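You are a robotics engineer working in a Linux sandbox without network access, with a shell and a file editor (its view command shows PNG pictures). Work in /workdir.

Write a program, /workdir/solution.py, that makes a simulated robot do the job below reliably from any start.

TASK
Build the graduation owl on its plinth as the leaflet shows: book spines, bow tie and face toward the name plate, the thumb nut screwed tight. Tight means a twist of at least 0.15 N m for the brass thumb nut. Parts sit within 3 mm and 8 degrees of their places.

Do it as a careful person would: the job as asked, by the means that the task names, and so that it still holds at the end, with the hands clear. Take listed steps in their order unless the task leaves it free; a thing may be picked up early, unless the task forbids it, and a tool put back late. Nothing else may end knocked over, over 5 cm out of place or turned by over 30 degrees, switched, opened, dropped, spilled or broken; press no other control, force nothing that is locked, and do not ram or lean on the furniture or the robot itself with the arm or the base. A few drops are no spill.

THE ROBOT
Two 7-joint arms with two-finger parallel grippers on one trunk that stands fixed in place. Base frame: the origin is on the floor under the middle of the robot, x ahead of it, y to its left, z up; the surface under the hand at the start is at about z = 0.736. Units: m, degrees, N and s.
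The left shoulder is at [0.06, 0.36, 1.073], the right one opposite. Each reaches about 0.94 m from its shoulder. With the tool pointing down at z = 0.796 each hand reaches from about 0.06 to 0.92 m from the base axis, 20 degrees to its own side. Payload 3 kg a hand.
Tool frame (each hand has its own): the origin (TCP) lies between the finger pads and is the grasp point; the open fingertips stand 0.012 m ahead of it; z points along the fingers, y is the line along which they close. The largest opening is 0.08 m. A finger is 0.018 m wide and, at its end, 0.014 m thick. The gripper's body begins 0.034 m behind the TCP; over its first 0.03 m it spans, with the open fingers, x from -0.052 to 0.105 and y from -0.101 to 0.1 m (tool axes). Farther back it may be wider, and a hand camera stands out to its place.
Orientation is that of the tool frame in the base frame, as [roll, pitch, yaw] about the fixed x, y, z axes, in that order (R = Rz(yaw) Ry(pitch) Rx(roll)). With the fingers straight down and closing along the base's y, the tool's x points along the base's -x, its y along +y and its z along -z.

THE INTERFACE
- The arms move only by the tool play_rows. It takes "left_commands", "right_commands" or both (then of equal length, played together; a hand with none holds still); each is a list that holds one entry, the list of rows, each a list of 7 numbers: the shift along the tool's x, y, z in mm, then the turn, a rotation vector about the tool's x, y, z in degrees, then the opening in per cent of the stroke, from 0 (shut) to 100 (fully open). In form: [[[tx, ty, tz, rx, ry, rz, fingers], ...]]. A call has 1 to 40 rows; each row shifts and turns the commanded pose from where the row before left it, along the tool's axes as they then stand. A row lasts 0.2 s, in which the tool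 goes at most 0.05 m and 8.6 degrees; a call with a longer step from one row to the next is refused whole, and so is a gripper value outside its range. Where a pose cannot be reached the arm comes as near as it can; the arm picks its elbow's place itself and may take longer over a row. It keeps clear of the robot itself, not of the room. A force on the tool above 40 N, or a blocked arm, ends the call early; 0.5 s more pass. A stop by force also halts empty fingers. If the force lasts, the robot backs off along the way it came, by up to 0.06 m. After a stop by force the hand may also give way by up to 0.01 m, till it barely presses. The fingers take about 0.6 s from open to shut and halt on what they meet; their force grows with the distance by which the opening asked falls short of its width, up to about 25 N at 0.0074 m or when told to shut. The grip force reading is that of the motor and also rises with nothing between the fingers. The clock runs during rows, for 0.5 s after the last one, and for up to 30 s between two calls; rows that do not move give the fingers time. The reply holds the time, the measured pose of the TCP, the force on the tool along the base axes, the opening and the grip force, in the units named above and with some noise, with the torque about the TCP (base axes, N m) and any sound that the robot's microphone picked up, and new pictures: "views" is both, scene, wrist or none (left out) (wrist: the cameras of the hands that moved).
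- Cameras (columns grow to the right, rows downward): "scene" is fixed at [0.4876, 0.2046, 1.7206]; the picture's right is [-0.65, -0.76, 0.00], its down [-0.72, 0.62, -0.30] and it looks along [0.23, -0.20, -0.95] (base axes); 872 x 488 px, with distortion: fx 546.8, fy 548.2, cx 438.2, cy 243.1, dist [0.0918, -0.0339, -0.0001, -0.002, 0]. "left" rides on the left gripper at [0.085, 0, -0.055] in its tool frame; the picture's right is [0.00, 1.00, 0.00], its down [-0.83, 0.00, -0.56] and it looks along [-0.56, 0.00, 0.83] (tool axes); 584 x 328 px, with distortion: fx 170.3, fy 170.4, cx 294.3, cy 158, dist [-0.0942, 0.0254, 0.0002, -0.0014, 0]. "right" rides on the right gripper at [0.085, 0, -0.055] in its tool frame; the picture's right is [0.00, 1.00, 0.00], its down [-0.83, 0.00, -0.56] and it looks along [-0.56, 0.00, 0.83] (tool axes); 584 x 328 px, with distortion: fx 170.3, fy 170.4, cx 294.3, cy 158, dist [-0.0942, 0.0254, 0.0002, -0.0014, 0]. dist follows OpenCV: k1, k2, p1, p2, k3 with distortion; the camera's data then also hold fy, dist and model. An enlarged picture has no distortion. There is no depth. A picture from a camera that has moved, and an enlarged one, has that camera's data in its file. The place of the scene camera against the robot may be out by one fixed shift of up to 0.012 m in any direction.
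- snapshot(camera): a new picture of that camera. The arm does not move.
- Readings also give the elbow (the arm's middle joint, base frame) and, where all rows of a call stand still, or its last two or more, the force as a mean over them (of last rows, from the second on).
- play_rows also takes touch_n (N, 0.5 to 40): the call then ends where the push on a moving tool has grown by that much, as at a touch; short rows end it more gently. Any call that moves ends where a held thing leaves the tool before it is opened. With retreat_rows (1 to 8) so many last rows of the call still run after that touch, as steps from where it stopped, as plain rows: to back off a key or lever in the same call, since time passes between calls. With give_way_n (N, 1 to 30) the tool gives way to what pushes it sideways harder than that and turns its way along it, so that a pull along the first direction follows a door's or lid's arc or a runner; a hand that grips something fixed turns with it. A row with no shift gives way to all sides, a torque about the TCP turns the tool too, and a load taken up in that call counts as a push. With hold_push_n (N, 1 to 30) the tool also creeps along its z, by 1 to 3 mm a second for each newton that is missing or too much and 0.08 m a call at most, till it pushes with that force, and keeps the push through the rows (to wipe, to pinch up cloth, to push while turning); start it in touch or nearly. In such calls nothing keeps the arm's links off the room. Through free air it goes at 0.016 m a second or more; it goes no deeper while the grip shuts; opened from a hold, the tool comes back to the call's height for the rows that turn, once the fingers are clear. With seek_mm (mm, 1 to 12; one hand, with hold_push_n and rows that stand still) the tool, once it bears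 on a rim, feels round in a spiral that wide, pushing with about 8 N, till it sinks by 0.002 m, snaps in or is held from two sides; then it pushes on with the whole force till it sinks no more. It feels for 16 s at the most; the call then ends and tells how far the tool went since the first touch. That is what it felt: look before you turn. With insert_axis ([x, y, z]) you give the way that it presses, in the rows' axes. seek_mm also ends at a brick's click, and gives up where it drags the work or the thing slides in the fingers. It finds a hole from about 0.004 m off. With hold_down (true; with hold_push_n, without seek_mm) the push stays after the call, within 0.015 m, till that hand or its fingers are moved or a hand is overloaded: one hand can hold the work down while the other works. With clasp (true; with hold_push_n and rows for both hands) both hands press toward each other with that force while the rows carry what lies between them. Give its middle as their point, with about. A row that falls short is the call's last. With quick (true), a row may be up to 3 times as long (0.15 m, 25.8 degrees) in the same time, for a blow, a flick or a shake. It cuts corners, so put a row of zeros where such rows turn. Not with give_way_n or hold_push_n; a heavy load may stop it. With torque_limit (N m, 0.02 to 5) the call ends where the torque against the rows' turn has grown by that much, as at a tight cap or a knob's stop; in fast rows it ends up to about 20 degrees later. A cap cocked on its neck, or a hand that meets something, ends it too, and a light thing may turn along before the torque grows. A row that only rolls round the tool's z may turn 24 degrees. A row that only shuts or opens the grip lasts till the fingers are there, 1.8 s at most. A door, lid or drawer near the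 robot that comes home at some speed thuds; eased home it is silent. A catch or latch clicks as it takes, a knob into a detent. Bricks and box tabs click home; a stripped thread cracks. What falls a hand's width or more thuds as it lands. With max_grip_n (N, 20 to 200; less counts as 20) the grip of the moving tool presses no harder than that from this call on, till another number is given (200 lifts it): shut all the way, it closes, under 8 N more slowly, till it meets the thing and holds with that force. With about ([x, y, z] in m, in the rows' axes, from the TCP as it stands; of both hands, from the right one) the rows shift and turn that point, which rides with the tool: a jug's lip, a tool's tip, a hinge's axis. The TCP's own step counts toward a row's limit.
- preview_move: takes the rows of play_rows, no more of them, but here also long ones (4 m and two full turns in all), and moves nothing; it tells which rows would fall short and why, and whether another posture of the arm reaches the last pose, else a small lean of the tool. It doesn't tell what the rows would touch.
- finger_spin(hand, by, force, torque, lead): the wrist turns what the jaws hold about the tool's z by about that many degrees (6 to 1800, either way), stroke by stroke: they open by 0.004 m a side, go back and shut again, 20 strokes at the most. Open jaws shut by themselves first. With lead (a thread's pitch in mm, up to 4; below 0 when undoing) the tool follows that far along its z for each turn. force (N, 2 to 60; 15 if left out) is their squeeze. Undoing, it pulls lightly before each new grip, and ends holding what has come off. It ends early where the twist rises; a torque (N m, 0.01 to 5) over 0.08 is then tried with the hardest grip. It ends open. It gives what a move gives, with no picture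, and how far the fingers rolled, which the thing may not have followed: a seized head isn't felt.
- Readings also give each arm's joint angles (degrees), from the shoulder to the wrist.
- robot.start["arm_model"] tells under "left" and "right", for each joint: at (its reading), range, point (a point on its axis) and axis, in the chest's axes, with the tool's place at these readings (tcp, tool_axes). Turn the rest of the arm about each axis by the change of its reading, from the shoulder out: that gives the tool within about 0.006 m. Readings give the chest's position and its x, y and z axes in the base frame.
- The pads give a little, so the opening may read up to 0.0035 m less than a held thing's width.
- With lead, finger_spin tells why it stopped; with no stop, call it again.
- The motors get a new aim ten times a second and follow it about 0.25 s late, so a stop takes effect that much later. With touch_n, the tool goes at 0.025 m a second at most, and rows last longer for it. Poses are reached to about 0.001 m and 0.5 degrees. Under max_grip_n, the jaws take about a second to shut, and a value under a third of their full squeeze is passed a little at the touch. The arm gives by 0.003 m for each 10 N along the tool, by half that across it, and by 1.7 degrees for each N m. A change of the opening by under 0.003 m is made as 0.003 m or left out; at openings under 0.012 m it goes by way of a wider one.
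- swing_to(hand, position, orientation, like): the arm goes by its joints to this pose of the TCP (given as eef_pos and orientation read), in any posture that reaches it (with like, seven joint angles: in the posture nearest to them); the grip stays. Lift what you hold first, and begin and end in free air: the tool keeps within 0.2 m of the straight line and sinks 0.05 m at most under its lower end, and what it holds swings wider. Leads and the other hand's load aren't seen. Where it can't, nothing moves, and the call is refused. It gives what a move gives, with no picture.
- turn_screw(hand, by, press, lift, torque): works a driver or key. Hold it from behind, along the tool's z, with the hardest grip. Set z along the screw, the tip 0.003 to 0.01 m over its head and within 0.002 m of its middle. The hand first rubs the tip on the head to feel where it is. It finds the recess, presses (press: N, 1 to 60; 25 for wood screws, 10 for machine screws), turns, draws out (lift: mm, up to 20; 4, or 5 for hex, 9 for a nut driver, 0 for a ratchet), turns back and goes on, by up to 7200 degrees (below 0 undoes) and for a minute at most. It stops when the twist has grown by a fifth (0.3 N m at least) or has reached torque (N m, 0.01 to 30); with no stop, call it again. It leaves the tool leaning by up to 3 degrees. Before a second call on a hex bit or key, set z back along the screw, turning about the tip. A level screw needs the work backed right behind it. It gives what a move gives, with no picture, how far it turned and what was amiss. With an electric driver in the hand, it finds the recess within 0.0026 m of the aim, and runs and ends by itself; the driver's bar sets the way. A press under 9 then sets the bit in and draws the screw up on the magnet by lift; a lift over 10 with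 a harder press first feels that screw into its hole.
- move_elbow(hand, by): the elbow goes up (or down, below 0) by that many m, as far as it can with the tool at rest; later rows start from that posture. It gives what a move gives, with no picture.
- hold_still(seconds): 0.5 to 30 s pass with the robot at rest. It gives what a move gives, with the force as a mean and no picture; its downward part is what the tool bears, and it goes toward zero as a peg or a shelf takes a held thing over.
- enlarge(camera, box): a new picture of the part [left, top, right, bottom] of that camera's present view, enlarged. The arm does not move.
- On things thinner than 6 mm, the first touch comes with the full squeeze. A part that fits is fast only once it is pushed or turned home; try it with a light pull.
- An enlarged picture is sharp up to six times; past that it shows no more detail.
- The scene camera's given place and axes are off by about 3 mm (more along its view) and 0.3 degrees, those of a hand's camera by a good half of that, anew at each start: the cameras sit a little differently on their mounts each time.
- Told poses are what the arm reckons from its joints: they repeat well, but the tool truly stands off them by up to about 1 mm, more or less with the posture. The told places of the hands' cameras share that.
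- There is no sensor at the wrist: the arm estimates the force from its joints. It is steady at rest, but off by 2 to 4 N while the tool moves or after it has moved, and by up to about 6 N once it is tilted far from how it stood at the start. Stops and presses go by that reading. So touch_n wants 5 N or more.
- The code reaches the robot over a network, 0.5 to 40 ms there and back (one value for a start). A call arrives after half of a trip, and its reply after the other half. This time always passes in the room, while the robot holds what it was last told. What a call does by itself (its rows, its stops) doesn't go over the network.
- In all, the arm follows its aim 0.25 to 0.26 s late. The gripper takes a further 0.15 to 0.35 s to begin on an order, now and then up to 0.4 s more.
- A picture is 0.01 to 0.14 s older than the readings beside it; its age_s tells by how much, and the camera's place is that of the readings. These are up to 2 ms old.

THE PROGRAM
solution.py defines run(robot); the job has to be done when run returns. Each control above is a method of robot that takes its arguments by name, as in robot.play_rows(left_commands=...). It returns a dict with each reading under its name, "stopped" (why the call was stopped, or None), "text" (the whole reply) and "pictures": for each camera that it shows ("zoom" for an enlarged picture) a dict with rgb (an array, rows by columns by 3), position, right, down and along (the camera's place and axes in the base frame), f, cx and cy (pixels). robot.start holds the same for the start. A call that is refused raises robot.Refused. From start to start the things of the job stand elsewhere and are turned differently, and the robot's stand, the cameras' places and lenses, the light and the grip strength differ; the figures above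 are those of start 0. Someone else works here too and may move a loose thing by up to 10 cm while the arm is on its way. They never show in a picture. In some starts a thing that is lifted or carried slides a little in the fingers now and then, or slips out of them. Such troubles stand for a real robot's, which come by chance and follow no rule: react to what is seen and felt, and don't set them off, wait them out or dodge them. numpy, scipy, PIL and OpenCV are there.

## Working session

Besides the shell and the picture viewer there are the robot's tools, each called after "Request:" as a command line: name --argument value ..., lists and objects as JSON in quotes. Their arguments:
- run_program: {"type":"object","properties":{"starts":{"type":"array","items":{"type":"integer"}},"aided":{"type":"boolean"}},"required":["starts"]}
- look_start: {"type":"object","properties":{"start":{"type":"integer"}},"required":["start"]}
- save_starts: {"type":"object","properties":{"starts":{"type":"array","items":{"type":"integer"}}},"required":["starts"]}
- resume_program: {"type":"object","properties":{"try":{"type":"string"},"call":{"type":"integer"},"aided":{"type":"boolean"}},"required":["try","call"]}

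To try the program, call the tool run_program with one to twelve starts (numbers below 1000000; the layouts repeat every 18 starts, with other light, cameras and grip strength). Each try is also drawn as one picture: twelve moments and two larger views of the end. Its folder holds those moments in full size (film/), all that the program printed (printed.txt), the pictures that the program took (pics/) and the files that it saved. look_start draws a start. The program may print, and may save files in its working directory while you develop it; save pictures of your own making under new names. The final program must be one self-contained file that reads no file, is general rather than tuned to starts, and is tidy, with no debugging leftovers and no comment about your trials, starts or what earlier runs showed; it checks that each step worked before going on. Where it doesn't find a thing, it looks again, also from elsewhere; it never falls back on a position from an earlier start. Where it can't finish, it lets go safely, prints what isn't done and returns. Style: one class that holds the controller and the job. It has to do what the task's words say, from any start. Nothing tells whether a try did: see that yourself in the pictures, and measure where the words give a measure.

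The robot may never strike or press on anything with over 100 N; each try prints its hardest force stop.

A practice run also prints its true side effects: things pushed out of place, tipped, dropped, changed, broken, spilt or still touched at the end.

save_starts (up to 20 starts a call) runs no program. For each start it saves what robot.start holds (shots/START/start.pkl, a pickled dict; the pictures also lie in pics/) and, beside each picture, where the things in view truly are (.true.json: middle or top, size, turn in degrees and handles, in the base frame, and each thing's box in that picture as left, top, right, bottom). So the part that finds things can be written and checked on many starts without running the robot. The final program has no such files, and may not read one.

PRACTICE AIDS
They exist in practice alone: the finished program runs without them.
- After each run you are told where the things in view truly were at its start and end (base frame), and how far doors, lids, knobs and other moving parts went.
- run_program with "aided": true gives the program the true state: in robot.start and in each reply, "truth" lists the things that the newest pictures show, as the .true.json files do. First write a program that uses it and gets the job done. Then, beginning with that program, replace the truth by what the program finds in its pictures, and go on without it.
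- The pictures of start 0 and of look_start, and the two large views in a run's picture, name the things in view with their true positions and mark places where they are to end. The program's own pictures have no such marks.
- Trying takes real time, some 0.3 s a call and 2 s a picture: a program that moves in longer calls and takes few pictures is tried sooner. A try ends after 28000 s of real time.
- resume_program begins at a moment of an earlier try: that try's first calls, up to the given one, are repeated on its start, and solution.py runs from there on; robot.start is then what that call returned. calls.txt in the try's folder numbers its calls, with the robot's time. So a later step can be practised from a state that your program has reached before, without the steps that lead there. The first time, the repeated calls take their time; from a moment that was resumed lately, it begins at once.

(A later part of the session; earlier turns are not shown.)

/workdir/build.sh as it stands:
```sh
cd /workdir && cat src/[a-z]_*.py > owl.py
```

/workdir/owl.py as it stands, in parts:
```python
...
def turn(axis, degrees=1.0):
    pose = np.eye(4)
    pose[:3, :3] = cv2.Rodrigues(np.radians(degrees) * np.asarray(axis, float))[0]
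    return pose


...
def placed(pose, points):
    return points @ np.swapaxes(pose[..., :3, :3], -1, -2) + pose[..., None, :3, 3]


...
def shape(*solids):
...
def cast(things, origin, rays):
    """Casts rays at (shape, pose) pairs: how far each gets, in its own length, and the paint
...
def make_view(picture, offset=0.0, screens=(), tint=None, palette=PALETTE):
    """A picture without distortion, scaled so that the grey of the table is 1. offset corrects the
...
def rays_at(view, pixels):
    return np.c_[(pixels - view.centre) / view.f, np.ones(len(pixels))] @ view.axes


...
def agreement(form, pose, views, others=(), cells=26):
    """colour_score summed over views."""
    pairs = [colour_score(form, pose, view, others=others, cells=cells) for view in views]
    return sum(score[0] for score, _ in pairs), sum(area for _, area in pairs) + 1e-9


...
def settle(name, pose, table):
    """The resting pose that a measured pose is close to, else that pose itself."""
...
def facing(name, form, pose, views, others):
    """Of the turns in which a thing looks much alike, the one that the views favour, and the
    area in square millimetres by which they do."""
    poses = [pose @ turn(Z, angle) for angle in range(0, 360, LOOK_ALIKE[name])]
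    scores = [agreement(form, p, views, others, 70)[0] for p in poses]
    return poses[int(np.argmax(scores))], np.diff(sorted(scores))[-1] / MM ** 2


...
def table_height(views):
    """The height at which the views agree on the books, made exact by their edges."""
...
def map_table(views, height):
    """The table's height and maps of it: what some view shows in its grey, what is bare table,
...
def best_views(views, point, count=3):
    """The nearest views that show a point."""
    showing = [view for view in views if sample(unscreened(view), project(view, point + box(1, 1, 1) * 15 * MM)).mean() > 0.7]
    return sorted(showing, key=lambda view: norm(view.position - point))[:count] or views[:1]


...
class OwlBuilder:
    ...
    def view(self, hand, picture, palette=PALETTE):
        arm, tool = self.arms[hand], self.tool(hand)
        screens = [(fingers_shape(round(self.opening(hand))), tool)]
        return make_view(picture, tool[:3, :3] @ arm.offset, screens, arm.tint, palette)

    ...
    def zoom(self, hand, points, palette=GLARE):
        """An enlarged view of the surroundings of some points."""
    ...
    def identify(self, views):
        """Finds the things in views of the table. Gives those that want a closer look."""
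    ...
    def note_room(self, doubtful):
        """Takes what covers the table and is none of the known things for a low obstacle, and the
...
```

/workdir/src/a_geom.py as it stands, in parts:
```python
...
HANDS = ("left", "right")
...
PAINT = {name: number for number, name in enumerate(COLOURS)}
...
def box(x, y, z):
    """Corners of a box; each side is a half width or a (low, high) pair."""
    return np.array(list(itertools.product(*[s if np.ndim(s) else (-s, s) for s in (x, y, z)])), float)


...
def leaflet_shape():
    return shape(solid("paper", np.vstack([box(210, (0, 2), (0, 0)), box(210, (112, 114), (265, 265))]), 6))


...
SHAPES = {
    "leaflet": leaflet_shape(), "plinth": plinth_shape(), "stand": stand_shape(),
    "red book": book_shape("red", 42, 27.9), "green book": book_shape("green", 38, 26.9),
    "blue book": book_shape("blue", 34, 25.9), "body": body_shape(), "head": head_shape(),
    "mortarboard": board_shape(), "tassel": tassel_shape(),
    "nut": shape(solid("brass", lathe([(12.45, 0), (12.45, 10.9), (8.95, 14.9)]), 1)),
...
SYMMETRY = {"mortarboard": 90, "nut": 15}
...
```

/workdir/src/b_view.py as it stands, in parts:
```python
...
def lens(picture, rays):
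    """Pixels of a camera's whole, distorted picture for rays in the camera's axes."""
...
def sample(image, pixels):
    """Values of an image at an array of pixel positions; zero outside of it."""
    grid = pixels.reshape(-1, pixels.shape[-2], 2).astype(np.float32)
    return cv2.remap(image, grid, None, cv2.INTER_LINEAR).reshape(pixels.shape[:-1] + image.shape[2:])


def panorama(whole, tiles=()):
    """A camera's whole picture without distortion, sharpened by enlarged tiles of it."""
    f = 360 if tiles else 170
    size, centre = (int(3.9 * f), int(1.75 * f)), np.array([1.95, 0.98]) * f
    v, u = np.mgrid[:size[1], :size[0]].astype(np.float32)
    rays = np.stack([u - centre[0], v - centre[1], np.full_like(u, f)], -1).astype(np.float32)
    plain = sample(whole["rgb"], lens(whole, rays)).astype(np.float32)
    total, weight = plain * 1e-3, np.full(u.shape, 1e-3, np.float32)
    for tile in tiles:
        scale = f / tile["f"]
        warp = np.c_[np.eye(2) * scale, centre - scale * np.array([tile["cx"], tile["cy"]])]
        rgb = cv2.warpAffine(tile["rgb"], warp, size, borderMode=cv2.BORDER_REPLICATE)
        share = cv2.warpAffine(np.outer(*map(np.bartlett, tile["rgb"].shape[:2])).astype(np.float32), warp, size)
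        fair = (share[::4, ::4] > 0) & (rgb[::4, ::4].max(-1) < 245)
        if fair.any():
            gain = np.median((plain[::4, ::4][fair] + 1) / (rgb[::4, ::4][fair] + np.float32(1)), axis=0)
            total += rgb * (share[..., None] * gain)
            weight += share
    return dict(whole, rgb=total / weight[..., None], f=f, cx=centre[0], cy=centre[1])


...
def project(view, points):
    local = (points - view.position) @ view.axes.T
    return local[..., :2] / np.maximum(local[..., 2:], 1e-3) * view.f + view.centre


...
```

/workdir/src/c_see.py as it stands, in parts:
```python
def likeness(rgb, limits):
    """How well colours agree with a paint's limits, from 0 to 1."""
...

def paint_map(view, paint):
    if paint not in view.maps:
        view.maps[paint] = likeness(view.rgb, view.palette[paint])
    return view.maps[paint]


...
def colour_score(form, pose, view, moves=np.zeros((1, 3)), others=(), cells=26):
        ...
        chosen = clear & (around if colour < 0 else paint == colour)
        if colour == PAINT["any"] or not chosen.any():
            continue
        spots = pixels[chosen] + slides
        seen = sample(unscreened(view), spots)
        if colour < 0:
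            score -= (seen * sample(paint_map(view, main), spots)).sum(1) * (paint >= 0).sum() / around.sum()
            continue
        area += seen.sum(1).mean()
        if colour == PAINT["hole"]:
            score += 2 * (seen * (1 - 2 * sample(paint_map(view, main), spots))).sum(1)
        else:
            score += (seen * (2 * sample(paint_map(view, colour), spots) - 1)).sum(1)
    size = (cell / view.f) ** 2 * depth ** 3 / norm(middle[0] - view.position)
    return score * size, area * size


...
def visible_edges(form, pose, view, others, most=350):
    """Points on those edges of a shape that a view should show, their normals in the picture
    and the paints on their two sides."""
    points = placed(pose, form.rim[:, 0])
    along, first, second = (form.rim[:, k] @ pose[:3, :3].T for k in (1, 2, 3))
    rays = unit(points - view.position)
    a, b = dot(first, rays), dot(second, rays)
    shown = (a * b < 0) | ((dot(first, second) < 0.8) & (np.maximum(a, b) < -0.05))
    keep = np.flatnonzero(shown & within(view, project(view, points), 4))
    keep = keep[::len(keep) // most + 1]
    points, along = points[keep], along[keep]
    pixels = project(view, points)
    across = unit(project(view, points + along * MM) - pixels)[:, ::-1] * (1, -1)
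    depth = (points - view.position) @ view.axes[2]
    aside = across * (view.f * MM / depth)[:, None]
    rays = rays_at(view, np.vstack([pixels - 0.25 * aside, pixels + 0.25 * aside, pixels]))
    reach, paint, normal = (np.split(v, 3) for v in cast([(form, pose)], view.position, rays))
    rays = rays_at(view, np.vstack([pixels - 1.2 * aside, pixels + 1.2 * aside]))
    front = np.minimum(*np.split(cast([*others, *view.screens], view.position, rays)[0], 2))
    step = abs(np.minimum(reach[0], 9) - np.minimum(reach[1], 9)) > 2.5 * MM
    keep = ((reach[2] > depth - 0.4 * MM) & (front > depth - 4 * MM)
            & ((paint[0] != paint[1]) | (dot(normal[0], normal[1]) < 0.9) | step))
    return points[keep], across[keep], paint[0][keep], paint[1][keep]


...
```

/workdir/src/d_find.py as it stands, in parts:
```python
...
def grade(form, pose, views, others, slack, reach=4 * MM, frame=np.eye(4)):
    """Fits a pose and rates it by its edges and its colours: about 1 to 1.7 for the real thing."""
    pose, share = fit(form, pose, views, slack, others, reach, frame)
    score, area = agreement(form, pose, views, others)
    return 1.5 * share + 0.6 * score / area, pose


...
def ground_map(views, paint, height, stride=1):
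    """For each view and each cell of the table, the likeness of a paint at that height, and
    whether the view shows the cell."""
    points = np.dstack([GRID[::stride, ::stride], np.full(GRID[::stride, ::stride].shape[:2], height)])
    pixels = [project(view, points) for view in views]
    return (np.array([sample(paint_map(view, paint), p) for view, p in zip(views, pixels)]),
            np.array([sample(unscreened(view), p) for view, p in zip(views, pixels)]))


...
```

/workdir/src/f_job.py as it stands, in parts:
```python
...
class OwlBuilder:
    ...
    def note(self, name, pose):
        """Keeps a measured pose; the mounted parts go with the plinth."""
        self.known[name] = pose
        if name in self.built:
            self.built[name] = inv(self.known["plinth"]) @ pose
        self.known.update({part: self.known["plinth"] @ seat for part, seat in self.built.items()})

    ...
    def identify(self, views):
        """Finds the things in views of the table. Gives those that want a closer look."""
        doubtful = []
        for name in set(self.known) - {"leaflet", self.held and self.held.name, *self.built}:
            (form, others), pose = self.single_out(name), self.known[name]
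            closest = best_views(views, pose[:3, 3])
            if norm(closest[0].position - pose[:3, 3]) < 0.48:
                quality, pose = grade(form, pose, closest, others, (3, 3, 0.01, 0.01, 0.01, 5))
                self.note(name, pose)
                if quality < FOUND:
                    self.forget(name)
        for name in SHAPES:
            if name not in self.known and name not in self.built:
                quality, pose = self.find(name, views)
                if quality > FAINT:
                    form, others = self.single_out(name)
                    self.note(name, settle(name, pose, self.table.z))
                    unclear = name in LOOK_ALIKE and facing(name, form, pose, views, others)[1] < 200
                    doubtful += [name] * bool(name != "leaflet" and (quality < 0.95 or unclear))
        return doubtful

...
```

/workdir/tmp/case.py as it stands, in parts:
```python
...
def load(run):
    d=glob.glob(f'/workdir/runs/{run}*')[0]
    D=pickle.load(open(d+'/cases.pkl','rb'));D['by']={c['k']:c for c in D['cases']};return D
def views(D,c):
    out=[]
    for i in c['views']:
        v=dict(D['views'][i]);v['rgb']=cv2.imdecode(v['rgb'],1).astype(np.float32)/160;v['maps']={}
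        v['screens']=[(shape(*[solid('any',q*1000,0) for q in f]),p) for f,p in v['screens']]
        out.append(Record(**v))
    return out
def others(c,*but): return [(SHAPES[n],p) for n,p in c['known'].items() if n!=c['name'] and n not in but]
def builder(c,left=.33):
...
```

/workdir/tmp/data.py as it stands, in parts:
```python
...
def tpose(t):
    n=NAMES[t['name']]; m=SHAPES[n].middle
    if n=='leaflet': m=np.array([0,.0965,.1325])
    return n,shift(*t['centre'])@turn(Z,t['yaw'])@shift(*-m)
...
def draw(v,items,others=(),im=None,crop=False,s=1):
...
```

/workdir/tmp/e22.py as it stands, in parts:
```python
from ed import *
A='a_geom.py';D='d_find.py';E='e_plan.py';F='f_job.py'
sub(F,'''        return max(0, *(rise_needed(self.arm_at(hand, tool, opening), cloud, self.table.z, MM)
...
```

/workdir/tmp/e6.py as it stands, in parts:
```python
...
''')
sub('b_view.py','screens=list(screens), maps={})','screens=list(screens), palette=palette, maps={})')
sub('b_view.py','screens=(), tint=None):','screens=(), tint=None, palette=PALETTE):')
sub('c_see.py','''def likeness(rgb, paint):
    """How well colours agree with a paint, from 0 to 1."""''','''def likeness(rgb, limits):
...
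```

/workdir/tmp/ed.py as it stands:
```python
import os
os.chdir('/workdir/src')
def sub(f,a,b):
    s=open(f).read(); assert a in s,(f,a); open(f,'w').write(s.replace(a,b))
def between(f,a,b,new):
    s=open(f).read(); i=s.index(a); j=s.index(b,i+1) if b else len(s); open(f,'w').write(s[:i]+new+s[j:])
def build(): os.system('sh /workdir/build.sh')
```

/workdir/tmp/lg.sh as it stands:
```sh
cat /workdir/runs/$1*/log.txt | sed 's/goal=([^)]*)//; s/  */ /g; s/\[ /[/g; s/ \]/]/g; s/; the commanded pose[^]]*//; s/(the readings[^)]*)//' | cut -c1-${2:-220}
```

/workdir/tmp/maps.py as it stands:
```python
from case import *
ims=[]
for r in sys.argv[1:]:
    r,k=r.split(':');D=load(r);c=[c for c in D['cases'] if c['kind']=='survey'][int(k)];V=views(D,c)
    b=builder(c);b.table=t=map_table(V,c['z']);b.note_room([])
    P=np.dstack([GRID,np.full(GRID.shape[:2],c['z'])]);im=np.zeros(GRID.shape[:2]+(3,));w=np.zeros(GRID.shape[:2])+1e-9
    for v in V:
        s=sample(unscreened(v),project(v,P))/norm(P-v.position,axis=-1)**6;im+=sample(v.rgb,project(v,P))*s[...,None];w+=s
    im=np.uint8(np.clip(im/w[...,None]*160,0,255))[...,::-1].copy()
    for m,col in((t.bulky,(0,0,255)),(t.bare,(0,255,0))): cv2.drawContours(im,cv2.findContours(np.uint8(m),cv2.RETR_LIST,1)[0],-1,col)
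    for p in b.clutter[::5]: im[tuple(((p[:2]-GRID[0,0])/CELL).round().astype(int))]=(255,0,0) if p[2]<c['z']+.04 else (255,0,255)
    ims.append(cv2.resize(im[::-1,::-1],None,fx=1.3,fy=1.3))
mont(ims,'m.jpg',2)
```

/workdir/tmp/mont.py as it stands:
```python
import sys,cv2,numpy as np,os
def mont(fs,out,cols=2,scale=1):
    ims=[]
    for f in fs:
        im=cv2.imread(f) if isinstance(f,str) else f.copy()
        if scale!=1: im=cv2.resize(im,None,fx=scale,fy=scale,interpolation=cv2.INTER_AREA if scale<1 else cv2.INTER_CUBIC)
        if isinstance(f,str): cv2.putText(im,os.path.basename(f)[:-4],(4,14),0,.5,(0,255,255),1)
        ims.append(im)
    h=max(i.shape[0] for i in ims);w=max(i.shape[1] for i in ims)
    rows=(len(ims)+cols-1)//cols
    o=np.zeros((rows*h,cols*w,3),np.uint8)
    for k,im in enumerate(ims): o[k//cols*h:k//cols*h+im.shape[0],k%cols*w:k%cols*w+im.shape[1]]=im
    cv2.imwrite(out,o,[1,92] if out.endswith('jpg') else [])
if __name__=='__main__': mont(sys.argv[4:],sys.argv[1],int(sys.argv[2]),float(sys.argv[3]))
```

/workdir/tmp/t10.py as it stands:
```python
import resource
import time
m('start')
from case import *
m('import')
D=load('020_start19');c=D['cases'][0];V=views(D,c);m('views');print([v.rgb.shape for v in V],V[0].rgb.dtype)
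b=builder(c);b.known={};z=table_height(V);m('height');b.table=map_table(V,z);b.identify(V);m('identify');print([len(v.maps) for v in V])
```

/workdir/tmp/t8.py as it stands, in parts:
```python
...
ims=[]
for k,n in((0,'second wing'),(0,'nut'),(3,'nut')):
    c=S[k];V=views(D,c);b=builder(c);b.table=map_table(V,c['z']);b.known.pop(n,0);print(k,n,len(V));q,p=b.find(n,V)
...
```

```bash
cd /workdir/tmp && cp -r ../src /workdir/tmp/src_019 && cat > h1.py <<'E'
from ed import *
between('b_view.py','def paint_map(','',"""def painted(view, paint, pixels):
    \"\"\"The likeness of a paint at some pixels of a view.\"\"\"
    if paint not in view.maps:
        view.maps[paint] = np.uint8(255 * likeness(view.rgb, view.palette[paint]))
    return sample(view.maps[paint], pixels) / np.float32(255)


def unscreened(view, pixels):
    \"\"\"1 for pixels at which a view shows the room, 0 where it shows nothing or the robot's own hand.\"\"\"
    if "open" not in view.maps:
        mask = (view.rgb.max(-1) > 0).astype(np.uint8)
        for form, pose in view.screens:
            for piece in form.solids:
                outline = np.clip(project(view, placed(pose, piece.corners)), -1e4, 1e4)
                cv2.fillConvexPoly(mask, cv2.convexHull(outline.astype(np.int32)), 0)
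        view.maps["open"] = cv2.erode(mask, np.ones((5, 5)))
    return np.float32(sample(view.maps["open"], pixels))
""")
import re
for f in('c_see.py','d_find.py'):
    s=open(f).read()
    s=re.sub(r'sample\(paint_map\(view, (\w+)\), ',r'painted(view, \1, ',s);s=s.replace('sample(unscreened(view), ','unscreened(view, ');open(f,'w').write(s)
sub('b_view.py','''def panorama(whole, tiles=()):''','''def unclipped(rgb):
    """Gives back some of their red to warm colours that are overexposed."""
    red, green, blue = np.moveaxis(np.float32(rgb), -1, 0)
    return np.dstack([np.where(red > 248, np.maximum(red, green + 0.8 * (green - blue)), red), green, blue])


def panorama(whole, tiles=()):''')
sub('b_view.py','sample(whole["rgb"], lens(whole, rays)).astype(np.float32)','unclipped(sample(whole["rgb"], lens(whole, rays)))')
sub('b_view.py','cv2.warpAffine(tile["rgb"], warp','cv2.warpAffine(unclipped(tile["rgb"]), warp')
sub('c_see.py','''    front = np.minimum(*np.split(cast([*others, *view.screens], view.position, rays)[0], 2))
''','''    front, behind = (np.split(v, 2) for v in cast([*others, *view.screens], view.position, rays)[:2])
''')
sub('c_see.py','(front > depth - 4 * MM)','(np.minimum(*front) > depth - 4 * MM)')
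sub('c_see.py','''    return points[keep], across[keep], paint[0][keep], paint[1][keep]''','''    wooden = (np.array(paint[:2]) < 0) & (np.array(behind) == PAINT["wood"])  # much like a wing in colour
    return points[keep], across[keep], *np.where(wooden, behind, paint[:2])[:, keep]''')
build()
E
cat > reg.py <<'E'
"""re-grades saved cases: python reg.py kind name runs..."""
from case import *
kind,name=sys.argv[1:3]
for run in sys.argv[3:]:
    D=load(run);out=[]
    for c in D['cases']:
        if c['kind']==kind and name in c['name']:
            V=views(D,c);n=c['name'];q=grade(SHAPES[n],c['known'][n],V,others(c),[.3]*6,.001)[0];q1=grade(SHAPES[n],c['known'][n],V[-1:],others(c),[.3]*6,.001)[0]
            out.append(f"{c['k']}:{q:.2f}/{q1:.2f}" if len(V)>1 else f"{c['k']}:{q:.2f}")
    print(run,*out)
E
python reg.py measure wing 019_start0 019_start4 019_start10 019_start11; python h1.py; python t10.py;python reg.py measure wing 019_start0 019_start4 019_start10 019_start11
```

```text
019_start0 47:1.38 48:1.40/1.44 52:1.22 53:1.22/1.21 56:1.24 57:1.22/1.21 60:1.27 61:1.23/1.21 64:1.24 65:1.16/1.16 68:1.24 69:1.21/1.20 82:0.49 83:0.32/0.16 90:0.82 91:1.48 92:1.42/1.41 98:1.17 99:1.26/1.37 102:1.28 103:1.32/1.49 109:1.45
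019_start4 42:1.40 43:1.38/1.39 49:0.27 51:0.91 52:0.78/0.70 58:1.38 59:1.50 60:1.47/1.44 66:0.91 67:0.69/0.49 73:0.98
019_start10 47:1.64 48:1.57/1.50 54:1.31 55:1.29/1.29 61:1.38 62:1.41 63:1.34/1.33 69:1.04 70:0.88/0.69 89:1.01
019_start11 47:1.34 48:1.32/1.34 54:1.44 55:1.69 56:1.62/1.65 62:1.24
start 10 MB 10 0.0
import 101 MB 101 0.9
views 175 MB 175 1.0
[(630, 1404, 3), (630, 1404, 3), (630, 1404, 3), (630, 1404, 3), (630, 1404, 3)] float32
height 322 MB 322 4.0
identify 561 MB 561 12.4
[18, 18, 19, 19, 19]
019_start0 47:1.38 48:1.40/1.44 52:1.22 53:1.22/1.21 56:1.24 57:1.22/1.21 60:1.27 61:1.23/1.21 64:1.24 65:1.16/1.16 68:1.24 69:1.21/1.20 82:0.49 83:0.32/0.16 90:0.82 91:1.48 92:1.42/1.41 98:1.17 99:1.26/1.37 102:1.28 103:1.32/1.49 109:1.45
019_start4 42:1.40 43:1.38/1.39 49:0.27 51:0.91 52:0.78/0.70 58:1.38 59:1.50 60:1.47/1.44 66:0.91 67:0.69/0.49 73:0.98
019_start10 47:1.64 48:1.57/1.50 54:1.31 55:1.29/1.29 61:1.38 62:1.41 63:1.34/1.33 69:1.04 70:0.88/0.69 89:1.01
019_start11 47:1.34 48:1.32/1.34 54:1.44 55:1.69 56:1.62/1.65 62:1.24Traceback (most recent call last):
  File "/workdir/tmp/h1.py", line 2, in <module>
    between('b_view.py','def paint_map(','',"""def painted(view, paint, pixels):
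    ~~~~~~~^^^^^^^^^^^^^^^^^^^^^^^^^^^^^^^^^^^^^^^^^^^^^^^^^^^^^^^^^^^^^^^^^^^^^
        \"\"\"The likeness of a paint at some pixels of a view.\"\"\"
        ^^^^^^^^^^^^^^^^^^^^^^^^^^^^^^^^^^^^^^^^^^^^^^^^^^^^^^^^^^^^^
    ...<14 lines>...
        return np.float32(sample(view.maps["open"], pixels))
        ^^^^^^^^^^^^^^^^^^^^^^^^^^^^^^^^^^^^^^^^^^^^^^^^^^^^
    """)
    ^^^^
  File "/workdir/tmp/ed.py", line 6, in between
    s=open(f).read(); i=s.index(a); j=s.index(b,i+1) if b else len(s); open(f,'w').write(s[:i]+new+s[j:])
                        ~~~~~~~^^^
ValueError: substring not found
```

```bash
cd /workdir/tmp && sed -i "s/between('b_view.py','def paint_map(','',/between('c_see.py','def paint_map(','\\\\n\\\\n# ----',/" h1.py && python h1.py && python t10.py;python reg.py measure wing 019_start0 019_start4 019_start10 019_start11; python mont.py a.jpg 2 0.75 ../runs/019_start0/ov/083.jpg ../runs/019_start4/ov/067.jpg ../runs/019_start4/ov/052.jpg ../runs/019_start10/ov/070.jpg ../runs/019_start4/ov/049.jpg
```

```text
start 10 MB 10 0.0
import 101 MB 101 0.9
views 175 MB 175 1.0
[(630, 1404, 3), (630, 1404, 3), (630, 1404, 3), (630, 1404, 3), (630, 1404, 3)] float32
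height 258 MB 227 4.0
identify 325 MB 288 12.7
[18, 18, 19, 19, 19]
019_start0 47:1.38 48:1.40/1.44 52:1.22 53:1.22/1.21 56:1.24 57:1.22/1.21 60:1.27 61:1.23/1.21 64:1.24 65:1.16/1.16 68:1.24 69:1.21/1.20 82:0.63 83:0.46/0.28 90:0.82 91:1.48 92:1.42/1.41 98:1.53 99:1.55/1.58 102:1.27 103:1.32/1.49 109:1.45
019_start4 42:1.40 43:1.38/1.39 49:0.33 51:1.02 52:0.90/0.83 58:1.38 59:1.50 60:1.47/1.44 66:1.02 67:0.79/0.59 73:0.98
019_start10 47:1.64 48:1.57/1.50 54:1.45 55:1.44/1.43 61:1.38 62:1.41 63:1.34/1.33 69:1.15 70:0.99/0.82 89:1.01
019_start11 47:1.30 48:1.34/1.44 54:1.44 55:1.69 56:1.62/1.65 62:1.23
```

View /workdir/tmp/a.jpg

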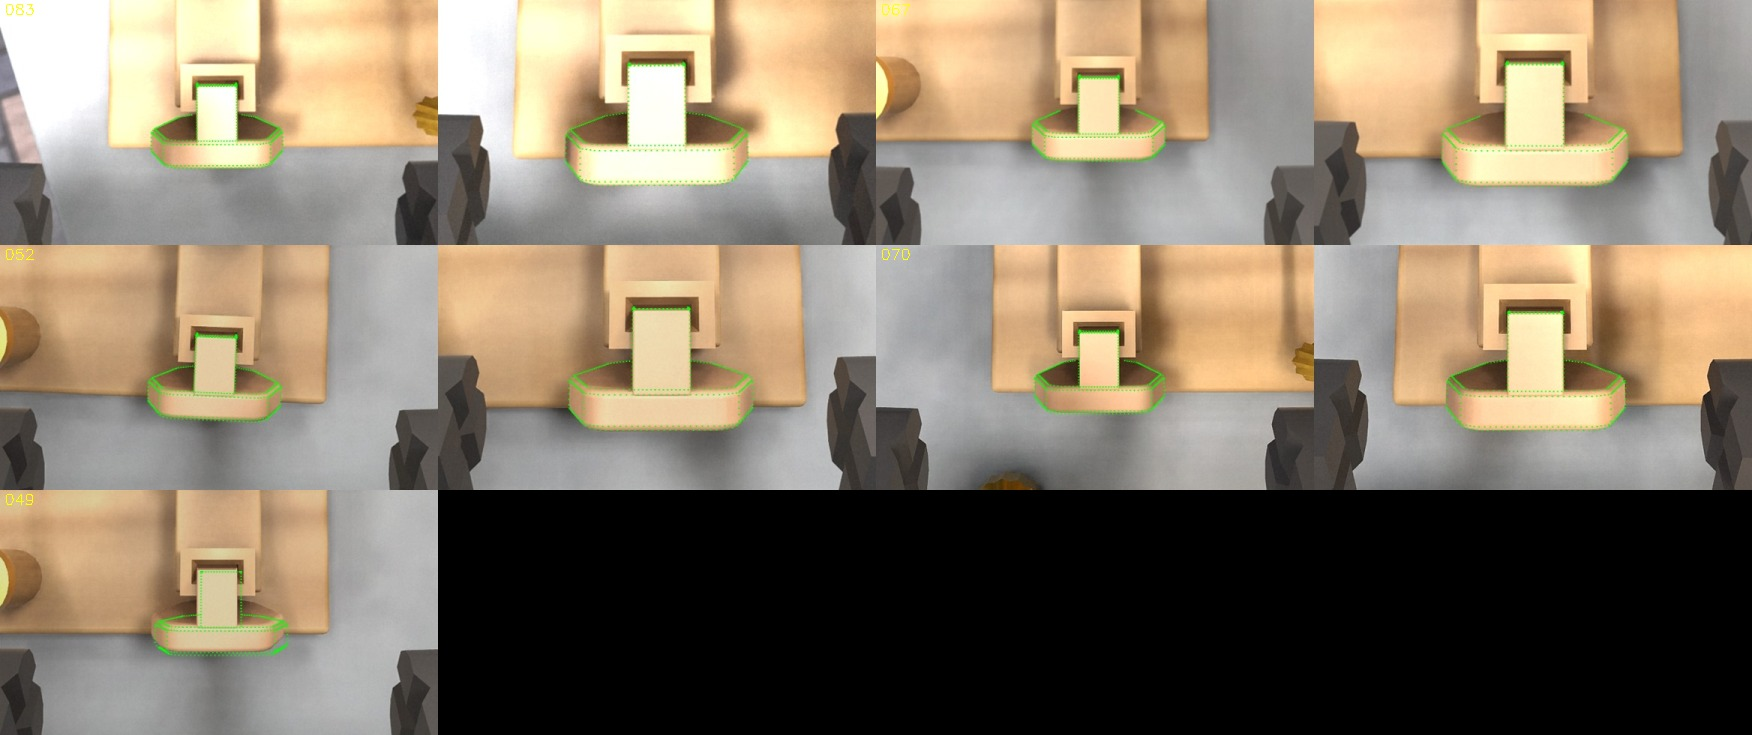

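```bash
cd /workdir/tmp && ls ../runs/019_start0/pics | wc -l; ls ../runs/019_start0/pics | sed -n '1,8p;400,404p'; cat ../runs/019_start0/pics/$(ls ../runs/019_start0/pics | grep zoom.json | head -1); df -h /workdir | tail -1; du -sh ../runs
```

```text
782
000_left.json
000_left.png
000_right.json
000_right.png
000_scene.json
000_scene.png
005_left.json
005_left.png
458_zoom.png
462_zoom.json
462_zoom.png
467_right.json
467_right.png
{"position": [0.4634, 0.3306, 1.0949], "right": [0.0012, 1.0, -0.0004], "down": [0.8265, -0.0007, 0.563], "along": [0.563, -0.001, -0.8265], "f": 707.9, "cx": 294.5, "cy": -116.7, "age_s": 0.04}/dev/vda        252G  4.0G   78G   5% /
2.6G	../runs
```

```bash
cd /workdir/tmp && python - <<'E'
s=open('case.py').read()
s=s.replace("D['by']={c['k']:c for c in D['cases']};return D","""D['by']={c['k']:c for c in D['cases']}
    import json
    D['raw']={}
    for f in sorted(glob.glob(d+'/pics/*zoom.json')):
        j=json.load(open(f));D['raw'].setdefault(round(j['f']),[]).append(dict(j,file=f[:-4]+'png'))
    return D
def raw(D,v):
    L=[j for k in(-1,0,1) for j in D['raw'].get(round(v['f'])+k,[]) if norm(v['centre']-(j['cx'],j['cy']))<.3 and norm(v['position']-j['position'])<.006 and norm(v['axes'][2]-j['along'])<.0003]
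    return min(L,key=lambda j:norm(v['axes'][2]-j['along'])+norm(v['axes'][0]-j['right'])) if L else None""")
s=s.replace("        out.append(Record(**v))","""        j=raw(D,v)
        if j: v['rgb']=make_view(dict(j,rgb=unclipped(cv2.imread(j['file'])[...,::-1])),tint=v['tint']).rgb;v['file']=j['file']
        v['palette']=GLARE if v['palette'][0,1]>10 else PALETTE
        out.append(Record(**v))""")
open('case.py','w').write(s)
s=open('maps.py').read().replace('sample(unscreened(v),project(v,P))','unscreened(v,project(v,P))');open('maps.py','w').write(s)
E
python reg.py measure wing 019_start0 019_start4 019_start10 019_start11
cat > t11.py <<'E'
from case import *
def stats(run,k,name=None,pose=None):
    D=load(run);c=D['by'][k];n=name or c['name'];p=c['known'][n] if pose is None else pose
    for v in views(D,c):
        px=np.argwhere(np.ones(v.rgb.shape[:2]))[:,::-1];q=project(v,placed(p,SHAPES[n].corners));px=px[((px>q.min(0))&(px<q.max(0))).all(1)]
        if not len(px): continue
        r,pt,nm=cast([(SHAPES[n],p)],v.position,rays_at(v,px));ok=(pt>=0)&(cast(v.screens+[(SHAPES[m],x) for m,x in c['known'].items() if m!=n],v.position,rays_at(v,px))[0]>r)
        hsv=cv2.cvtColor(v.rgb,cv2.COLOR_RGB2HSV)[px[:,1],px[:,0]];o=[]
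        for P in np.unique(pt[ok]):
          for lab,m in(('top',nm[:,2]>.7),('side',nm[:,2]<=.7)):
            m=m&ok&(pt==P)
            if m.sum()>15 and P<PAINT['hole']: o.append(f"{list(PAINT)[P]} {lab} n{m.sum()} h%.0f-%.0f s%.2f-%.2f v%.2f-%.2f"%tuple(np.percentile(hsv[m],(20,80),axis=0).T.ravel())+' L%.2f'%painted(v,P,px[m][None]).mean())
        print(run,k,' | '.join(o))
if __name__=='__main__':
    for a in(('019_start0',83),('019_start4',67),('019_start10',70),('019_start0',90),('019_start4',73),('019_start0',48)): stats(*a)
    D=load('019_start3');c=D['cases'][0]
    for t in c['truth']['wing']+c['truth']['nut']:
        if t['tilt']<3: n,p=tpose(t);stats('019_start3',1,n,p)
E
python t11.py
```

```text
019_start0 47:1.37 48:1.40/1.44 52:1.22 53:1.21/1.21 56:1.24 57:1.22/1.20 60:1.26 61:1.23/1.21 64:1.23 65:1.15/1.17 68:1.24 69:1.22/1.22 82:1.43 83:1.40/1.37 90:1.15 91:1.48 92:1.42/1.41 98:1.53 99:1.56/1.59 102:1.30 103:1.33/1.49 109:1.45
019_start4 42:1.40 43:1.37/1.38 49:0.78 51:1.17 52:1.11/1.08 58:1.43 59:1.50 60:1.47/1.44 66:1.37 67:1.43/1.49 73:1.07
019_start10 47:1.64 48:1.57/1.50 54:1.50 55:1.50/1.50 61:1.39 62:1.41 63:1.44/1.50 69:1.24 70:1.31/1.37 89:1.03
019_start11 47:1.30 48:1.34/1.43 54:1.44 55:1.68 56:1.63/1.65 62:1.23
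019_start0 83 tan top n8487 h26-31 s0.30-0.39 v1.63-2.04 L1.00 | tan side n4669 h25-28 s0.42-0.53 v0.58-1.23 L0.86
019_start0 83 tan top n17664 h28-31 s0.28-0.34 v2.03-2.09 L0.99 | tan side n8169 h25-27 s0.41-0.52 v0.60-1.42 L0.87
019_start4 67 tan top n8645 h29-34 s0.32-0.37 v1.64-1.65 L0.91 | tan side n4470 h25-28 s0.42-0.48 v0.80-1.31 L0.99
019_start4 67 tan top n18337 h27-29 s0.35-0.38 v1.76-1.84 L1.00 | tan side n8406 h26-28 s0.42-0.48 v0.84-1.41 L0.99
019_start10 70 tan top n8110 h27-28 s0.38-0.43 v1.32-1.68 L1.00 | tan side n4713 h25-27 s0.43-0.55 v0.47-1.04 L0.73
019_start10 70 tan top n16962 h26-27 s0.37-0.41 v1.69-1.83 L1.00 | tan side n7638 h25-27 s0.44-0.55 v0.56-1.30 L0.75
019_start0 90 tan top n17280 h25-27 s0.33-0.43 v1.20-1.89 L1.00 | tan side n9774 h16-27 s0.26-0.39 v0.33-0.96 L0.64
019_start4 73 tan top n17758 h26-27 s0.35-0.40 v1.47-1.70 L1.00 | tan side n8812 h16-254 s0.22-0.39 v0.30-1.26 L0.52
019_start0 48 tan top n4578 h25-27 s0.44-0.46 v0.97-1.04 L1.00 | tan side n21756 h26-28 s0.43-0.46 v0.72-0.97 L0.92
019_start0 48 tan top n2471 h25-27 s0.41-0.45 v0.73-0.84 L0.99 | tan side n29280 h26-28 s0.43-0.46 v0.65-0.88 L0.92
019_start3 1 tan top n435 h27-42 s0.23-0.42 v0.93-1.38 L0.36 | tan side n1626 h21-27 s0.05-0.41 v0.52-1.11 L0.62
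019_start3 1 tan top n221 h26-35 s0.28-0.46 v0.76-1.29 L0.72 | tan side n2242 h22-27 s0.08-0.44 v0.56-0.75 L0.65
019_start3 1 tan top n433 h34-37 s0.25-0.27 v1.26-1.31 L0.18 | tan side n618 h24-27 s0.30-0.41 v0.61-1.03 L0.86
019_start3 1 tan top n258 h26-27 s0.38-0.40 v1.19-1.23 L0.99 | tan side n913 h22-26 s0.26-0.42 v0.58-0.77 L0.79
019_start3 1 tan top n432 h38-42 s0.20-0.22 v1.33-1.37 L0.06 | tan side n398 h22-29 s0.18-0.40 v0.64-1.09 L0.57
019_start3 1 brass top n300 h38-40 s0.73-0.76 v0.83-0.93 L0.95 | brass side n684 h38-41 s0.39-0.78 v0.60-0.81 L0.77
019_start3 1 brass top n630 h39-41 s0.75-0.77 v0.77-0.93 L0.99 | brass side n1103 h37-41 s0.30-0.83 v0.51-0.73 L0.74
019_start3 1 brass top n302 h39-40 s0.74-0.76 v0.84-0.89 L0.99 | brass side n427 h36-40 s0.39-0.77 v0.66-0.81 L0.69
019_start3 1 brass top n638 h57-63 s0.18-0.39 v1.36-1.38 L0.05 | brass side n619 h31-41 s0.27-0.76 v0.57-0.75 L0.54
019_start3 1 brass top n299 h32-35 s0.07-0.09 v1.38-1.39 L0.00 | brass side n405 h34-39 s0.24-0.71 v0.66-1.01 L0.49
```

```bash
cd /workdir/tmp && python - <<'E'
s=open('case.py').read()
s=s.replace("    return D\ndef raw","""    D['whole']=[dict(json.load(open(f)),file=f[:-4]+'png') for h in HANDS for f in sorted(glob.glob(d+f'/pics/*{h}.json'))]
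    return D
def pic(j): return dict(j,rgb=cv2.imread(j['file'])[...,::-1].copy())
def num(j): return int(j['file'].split('/')[-1].split('_')[0])
def pano(D,v):
    Zs={num(j):j for L in D['raw'].values() for j in L};sharp=v['f']==360
    L=[j for j in D['whole'] if norm(v['position']-j['position'])<.006 and norm(v['axes'][2]-j['along'])<.0002 and (not sharp or all(num(j)-k in Zs for k in range(1,7)))]
    if L: j=L[0];return panorama(pic(j),[pic(Zs[num(j)-k]) for k in range(1,7) if sharp])
def raw""")
s=s.replace("        v['palette']=","        if v['size'][0] in(1404,663) and (p:=pano(D,v)): v['rgb']=make_view(p,tint=v['tint']).rgb\n        v['palette']=")
open('case.py','w').write(s)
E
cat > sv.py <<'E'
"""first survey of runs, redone offline"""
from case import *
from multiprocessing import Pool
def one(run):
    cv2.setNumThreads(1)
    D=load(run);c=[c for c in D['cases'] if c['kind']=='survey'][0];V=views(D,c)[:5];b=builder(c);b.known={};b.built={};b.handled=set();b.sites=[];b.wall=.55
    t=time.process_time();b.table=map_table(V,table_height(V));Q={};f=b.find
    def find(n,v): r=f(n,v);Q[n]=r[0];return r
    b.find=find;dbt=b.identify(V);b.note_room(dbt);o=[]
    for n in SHAPES:
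        T=c['truth'].get(n.replace('second ',''));e=''
        if n not in b.known: e='MISSING'
        elif T and n!='leaflet':
            p=b.known[n];m=placed(p,SHAPES[n].middle[None])[0];tt=min(T,key=lambda t:norm(t['centre']-m));sym=SYMMETRY.get(n,360)
            d=norm(m-tt['centre'])*1000;y=(np.degrees(np.arctan2(p[1,0],p[0,0]))-tt['yaw']+sym/2)%sym-sym/2
            if d>4 or (abs(y)>12 and tt['tilt']<30): e=f'ERR{d:.0f},{y:.0f}'
        if n=='leaflet' and n in b.known: e='t%.0f'%np.degrees(np.arccos(min(1,b.known[n][2,2])))
        o.append(f"{n[:3]}{Q[n]:.2f}{'?'*(n in dbt)}{e}")
    pickle.dump({k:getattr(b,k) for k in('known','table','wall','clutter','sites','arms')},open(f'/workdir/tmp/lay/{run}.pkl','wb'))
    return f"{run} {time.process_time()-t:.0f}s "+' '.join(o)
if __name__=='__main__':
    runs=sys.argv[1:] or [f.split('/')[-2] for f in sorted(glob.glob('/workdir/runs/0[12][90]_*/cases.pkl'))]
    for l in Pool(2).imap(one,runs): print(l,flush=True)
E
mkdir -p lay; cat > h2.py <<'E'
from ed import *
sub('c_see.py','''        view.maps[paint] = np.uint8(255 * likeness(view.rgb, view.palette[paint]))
''','''        glint = 0.5 * (view.rgb[..., 1] > 1.25) if paint == PAINT["brass"] else 0
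        view.maps[paint] = np.uint8(255 * np.maximum(likeness(view.rgb, view.palette[paint]), glint))
''')
sub('c_see.py','''        area += seen.sum(1).mean()
''','''        seen *= 0.3 if colour == PAINT["white"] else 1  # the table passes for white as well
        area += seen.sum(1).mean()
''')
sub('a_geom.py','box(210, (112, 114), (265, 265))','box(210, (143, 145), (262, 262))')
build()
E
python h2.py; export OMP_NUM_THREADS=1; python sv.py
```

```text
multiprocessing.pool.RemoteTraceback: 
"""
Traceback (most recent call last):
  File "/workdir/tmp/sv.py", line 6, in one
    D=load(run);c=[c for c in D['cases'] if c['kind']=='survey'][0];V=views(D,c)[:5];b=builder(c);b.known={};b.built={};b.handled=set();b.sites=[];b.wall=.55
                                                                      ~~~~~^^^^^
  File "/workdir/tmp/case.py", line 29, in views
    v['palette']=GLARE if v['palette'][0,1]>10 else PALETTE
                          ~^^^^^^^^^^^
KeyError: 'palette'
"""

The above exception was the direct cause of the following exception:

Traceback (most recent call last):
  File "/workdir/tmp/sv.py", line 23, in <module>
    for l in Pool(2).imap(one,runs): print(l,flush=True)
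             ~~~~~~~~~~~~^^^^^^^^^^
KeyError: 'palette'
```

```bash
cd /workdir/tmp && sed -i "s#sorted(glob.glob('/workdir/runs/0\[12\]\[90\]_\*/cases.pkl'))#sorted(glob.glob('/workdir/runs/019_*/cases.pkl')+glob.glob('/workdir/runs/020_*/cases.pkl'))#" sv.py; export OMP_NUM_THREADS=1; python sv.py
```

```text
019_start0 10s lea1.19t1 pli1.41ERR2,-180 sta1.39 red1.44 gre1.27 blu1.26 bod1.15 hea1.10 mor1.11 tas1.34 nut1.38 col1.39 win1.26 sec1.12
019_start10 10s lea1.45t0 pli1.27 sta1.37 red1.58 gre1.18 blu1.45 bod1.14 hea1.11 mor0.84? tas1.42 nut1.34 col1.24 win1.37 sec1.22
019_start11 9s lea1.28t1 pli1.28 sta1.35 red1.39 gre1.65 blu1.34 bod1.23 hea1.21 mor1.20 tas1.27 nut1.35 col1.33 win1.07 sec1.13
019_start3 22s lea1.24t1 pli1.46 sta1.27 red1.25 gre1.44 blu1.21 bod1.09 hea1.07 mor1.30 tas1.17 nut0.93? col1.36 win0.81? sec0.60?
019_start4 9s lea1.23t1 pli1.51 sta1.32 red1.47 gre1.22 blu1.49 bod1.12 hea1.13 mor1.33 tas1.42 nut1.19 col1.27 win1.14 sec1.06
019_start6 11s lea1.19t2 pli1.25 sta1.21 red1.14 gre1.09ERR4,1 blu0.93? bod1.09 hea0.97ERR4,-16 mor1.09ERR4,1 tas1.09 nut1.06 col1.26ERR4,-0 win1.21ERR4,0 sec1.11
020_start19 10s lea1.25t1 pli1.46 sta1.31 red1.51 gre1.24 blu1.11 bod1.02 hea1.13 mor1.33 tas1.36 nut1.29 col1.39 win1.18 sec1.12
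020_start25 9s lea1.32t2 pli1.50 sta1.28 red1.39 gre1.16 blu1.32 bod1.08 hea1.19 mor1.45 tas1.49 nut1.25 col1.51 win1.29 sec1.21
020_start27 9s lea1.25t1 pli1.46 sta1.30 red1.32 gre1.17 blu1.40 bod1.20 hea1.09 mor1.18 tas1.25 nut1.29 col1.43 win1.37 sec1.15
020_start30 9s lea1.44t0 pli1.43 sta1.29 red1.27 gre1.20 blu1.26 bod1.19 hea1.06 mor0.87? tas1.48 nut1.14 col1.22 win1.28 sec1.26
020_start33 11s lea1.27t1 pli1.50 sta1.29 red1.44 gre1.50 blu1.26 bod1.15 hea1.09ERR1,-14 mor0.80? tas1.21 nut1.37 col1.34 win1.14 sec0.99
```

```bash
cd /workdir/tmp && sh lg.sh 019_start0 200 | sed -n 4,7p; cat > t12.py <<'E'
from case import *
from t11 import stats
for run in sys.argv[1:]:
    D=load(run);c=D['cases'][0];V=views(D,c);p=c['known']['plinth'];o=others(c)
    for oo in(o,[]): print([round((agreement(SHAPES['plinth'],p,[v],oo,70)[0]-agreement(SHAPES['plinth'],p@turn(Z,180),[v],oo,70)[0])*1e6) for v in V],[round(norm(v.position-p[:3,3]),2) for v in V])
    mont([draw(v,[(shape(SHAPES['plinth'].solids[0]),p)],crop=300) for v in V],'a.jpg',5)
    stats(run,1)
E
python t12.py 019_start0
```

```text
 50 28 identify 20s z0.7337 wall0.55 doubt [] missing [] #1 q1.24
 50 28 leaf plin[-0.1 -1.6 -1.8 y0 T0] stan[-0.5 -1.5 -2.3 y-0 T0] red [-0.4 -0.0 -2.3 y-0 T0] gree[-0.5 -0.8 -2.3 y-0 T0] blue[0.2 -0.6 -2.3 y1 T0] body[-0.1 0.0 -2.3 y0 T0] head[0.6 -1.0 -2.3 y5 T0]
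 50 28 BRING_IN_REACH red book green book blue book body
 50 28 plan plinth -> cost=0.00 hand=left grip=grip(z[0. 0. -1.] x[-1. 0. -0.] at[-0. 0. 170.]) last=True 0s
[22, 34, 446, 7, -84] [np.float64(0.49), np.float64(0.4), np.float64(0.5), np.float64(0.38), np.float64(0.39)]
[22, 35, 446, 7, -84] [np.float64(0.49), np.float64(0.4), np.float64(0.5), np.float64(0.38), np.float64(0.39)]
019_start0 1 brass top n26 h38-40 s0.55-0.84 v0.64-1.46 L0.92 | brass side n389 h35-40 s0.48-0.81 v0.53-1.40 L0.81 | brown top n7441 h18-23 s0.32-0.41 v0.69-0.90 L0.90 | brown side n1360 h14-22 s0.06-0.30 v0.30-0.48 L0.49
019_start0 1 brass top n86 h39-40 s0.71-0.88 v0.57-1.08 L1.00 | brass side n677 h38-40 s0.59-0.84 v0.40-0.90 L0.90 | brown top n14923 h17-22 s0.22-0.31 v0.73-0.90 L0.89 | brown side n950 h11-19 s0.09-0.27 v0.28-0.42 L0.35
019_start0 1 brass top n25 h38-41 s0.55-0.79 v0.54-0.79 L0.88 | brass side n390 h35-43 s0.32-0.63 v0.67-1.39 L0.52 | brown top n7732 h18-23 s0.38-0.47 v0.55-0.74 L0.97 | brown side n664 h20-31 s0.17-0.42 v0.36-0.62 L0.69 | plate top n52 h36-38 s0.53-0.55 v0.65-0.73 L0.98 | plate side n488 h39-41 s0.41-0.61 v0.61-0.76 L0.84
019_start0 1 brass top n80 h39-40 s0.76-0.83 v0.53-0.74 L1.00 | brass side n426 h36-41 s0.44-0.80 v0.60-1.07 L0.71 | brown top n14743 h15-21 s0.25-0.35 v0.56-0.80 L0.95 | brown side n278 h16-26 s0.11-0.36 v0.41-0.59 L0.64 | plate top n96 h29-33 s0.42-0.44 v0.48-0.57 L0.34 | plate side n207 h34-37 s0.16-0.38 v0.57-0.74 L0.29
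019_start0 1 brass top n24 h39-41 s0.64-0.78 v0.63-0.70 L0.98 | brass side n178 h37-40 s0.40-0.77 v0.48-0.97 L0.71 | brown top n7343 h18-23 s0.28-0.36 v0.42-0.53 L0.99 | brown side n345 h15-23 s0.07-0.33 v0.29-0.42 L0.59 | plate top n49 h25-28 s0.27-0.33 v0.41-0.47 L0.00 | plate side n35 h26-30 s0.16-0.23 v0.46-0.54 L0.00
```

View /workdir/tmp/a.jpg

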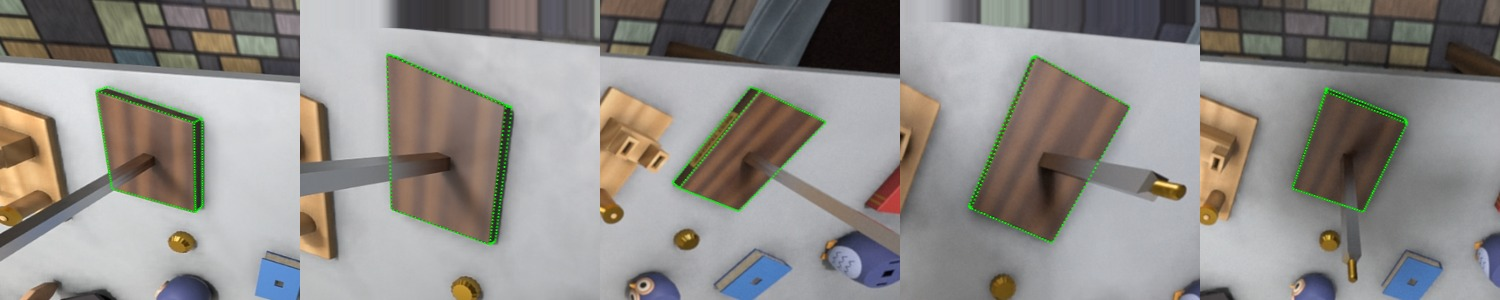

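```bash
cd /workdir/tmp && cat > h3.py <<'E'
from ed import *
sub('f_job.py','''                    self.note(name, settle(name, pose, self.table.z))
                    unclear = name in LOOK_ALIKE and facing(name, form, pose, views, others)[1] < 200
                    doubtful += [name] * bool(name != "leaflet" and (quality < 0.95 or unclear))
''','''                    pose, lead = facing(name, form, pose, views, others) if name in LOOK_ALIKE else (pose, np.inf)
                    self.note(name, settle(name, pose, self.table.z))
                    doubtful += [name] * bool(name != "leaflet" and (quality < 0.95 or lead < 200))
''')
build()
E
python h3.py; sh lg.sh 019_start6 260 | sed -n 2,5p; cat > t13.py <<'E'
from case import *
ims=[]
for run,n in(('019_start3','wing'),('019_start3','second wing'),('019_start6','green book')):
    D=load(run);c=D['cases'][0];V=views(D,c);K=pickle.load(open(f'lay/{run}.pkl','rb'))['known'];p=K[n];o=[(SHAPES[m],q) for m,q in K.items() if m!=n]
    print(n,[(round(fit(SHAPES[n],p,[v],[.05]*6,o,.001)[1],2),round(np.divide(*agreement(SHAPES[n],p,[v],o)),2),any(v is w for w in best_views(V,p[:3,3]))) for v in V].__repr__().replace('np.float64',''))
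    ims+=[draw(v,[(SHAPES[n],p)],crop=300,s=2.5) for v in V]
mont(ims,'a.jpg',5)
E
python t13.py
```

```text
 6 8 calibrate left [-2.1 -0.5 0.7]
 27 21 calibrate right [4. 0.5 -3.9]
 50 28 identify 23s z0.7393 wall0.55 doubt ['blue book', 'head'] missing [] #1 q1.07
 50 28 leaf plin[-1.1 -0.1 -3.2 y-1 T0] stan[-1.0 -1.7 0.1 y0 T0] red [-0.5 -0.4 0.4 y0 T0] gree[1.9 0.4 -3.6 y1 T0] blue[-0.1 -1.6 -3.6 y-1 T0] body[0.2 -0.1 -3.6 y-0 T0] head[1.6 -0.8 -3.6 y-14 T0] mort[-0.8 -1.7 -3.6 y1 T0] tass[-1.2 -0.7 -1.2 y0 T0] nut[-0
wing [((0.19), (0.4), False), ((0.27), (0.62), False), ((0.24), (-0.15), True), ((0.43), (0.74), True), ((0.53), (0.85), True)]
second wing [((0.31), (0.35), True), ((0.39), (0.57), False), ((0.36), (0.48), True), ((0.06), (0.66), False), ((0.18), (-0.41), True)]
green book [((0.33), (0.65), True), ((0.55), (0.8), True), ((0.2), (0.61), False), ((0.37), (0.74), False), ((0.4), (0.75), True)]
```

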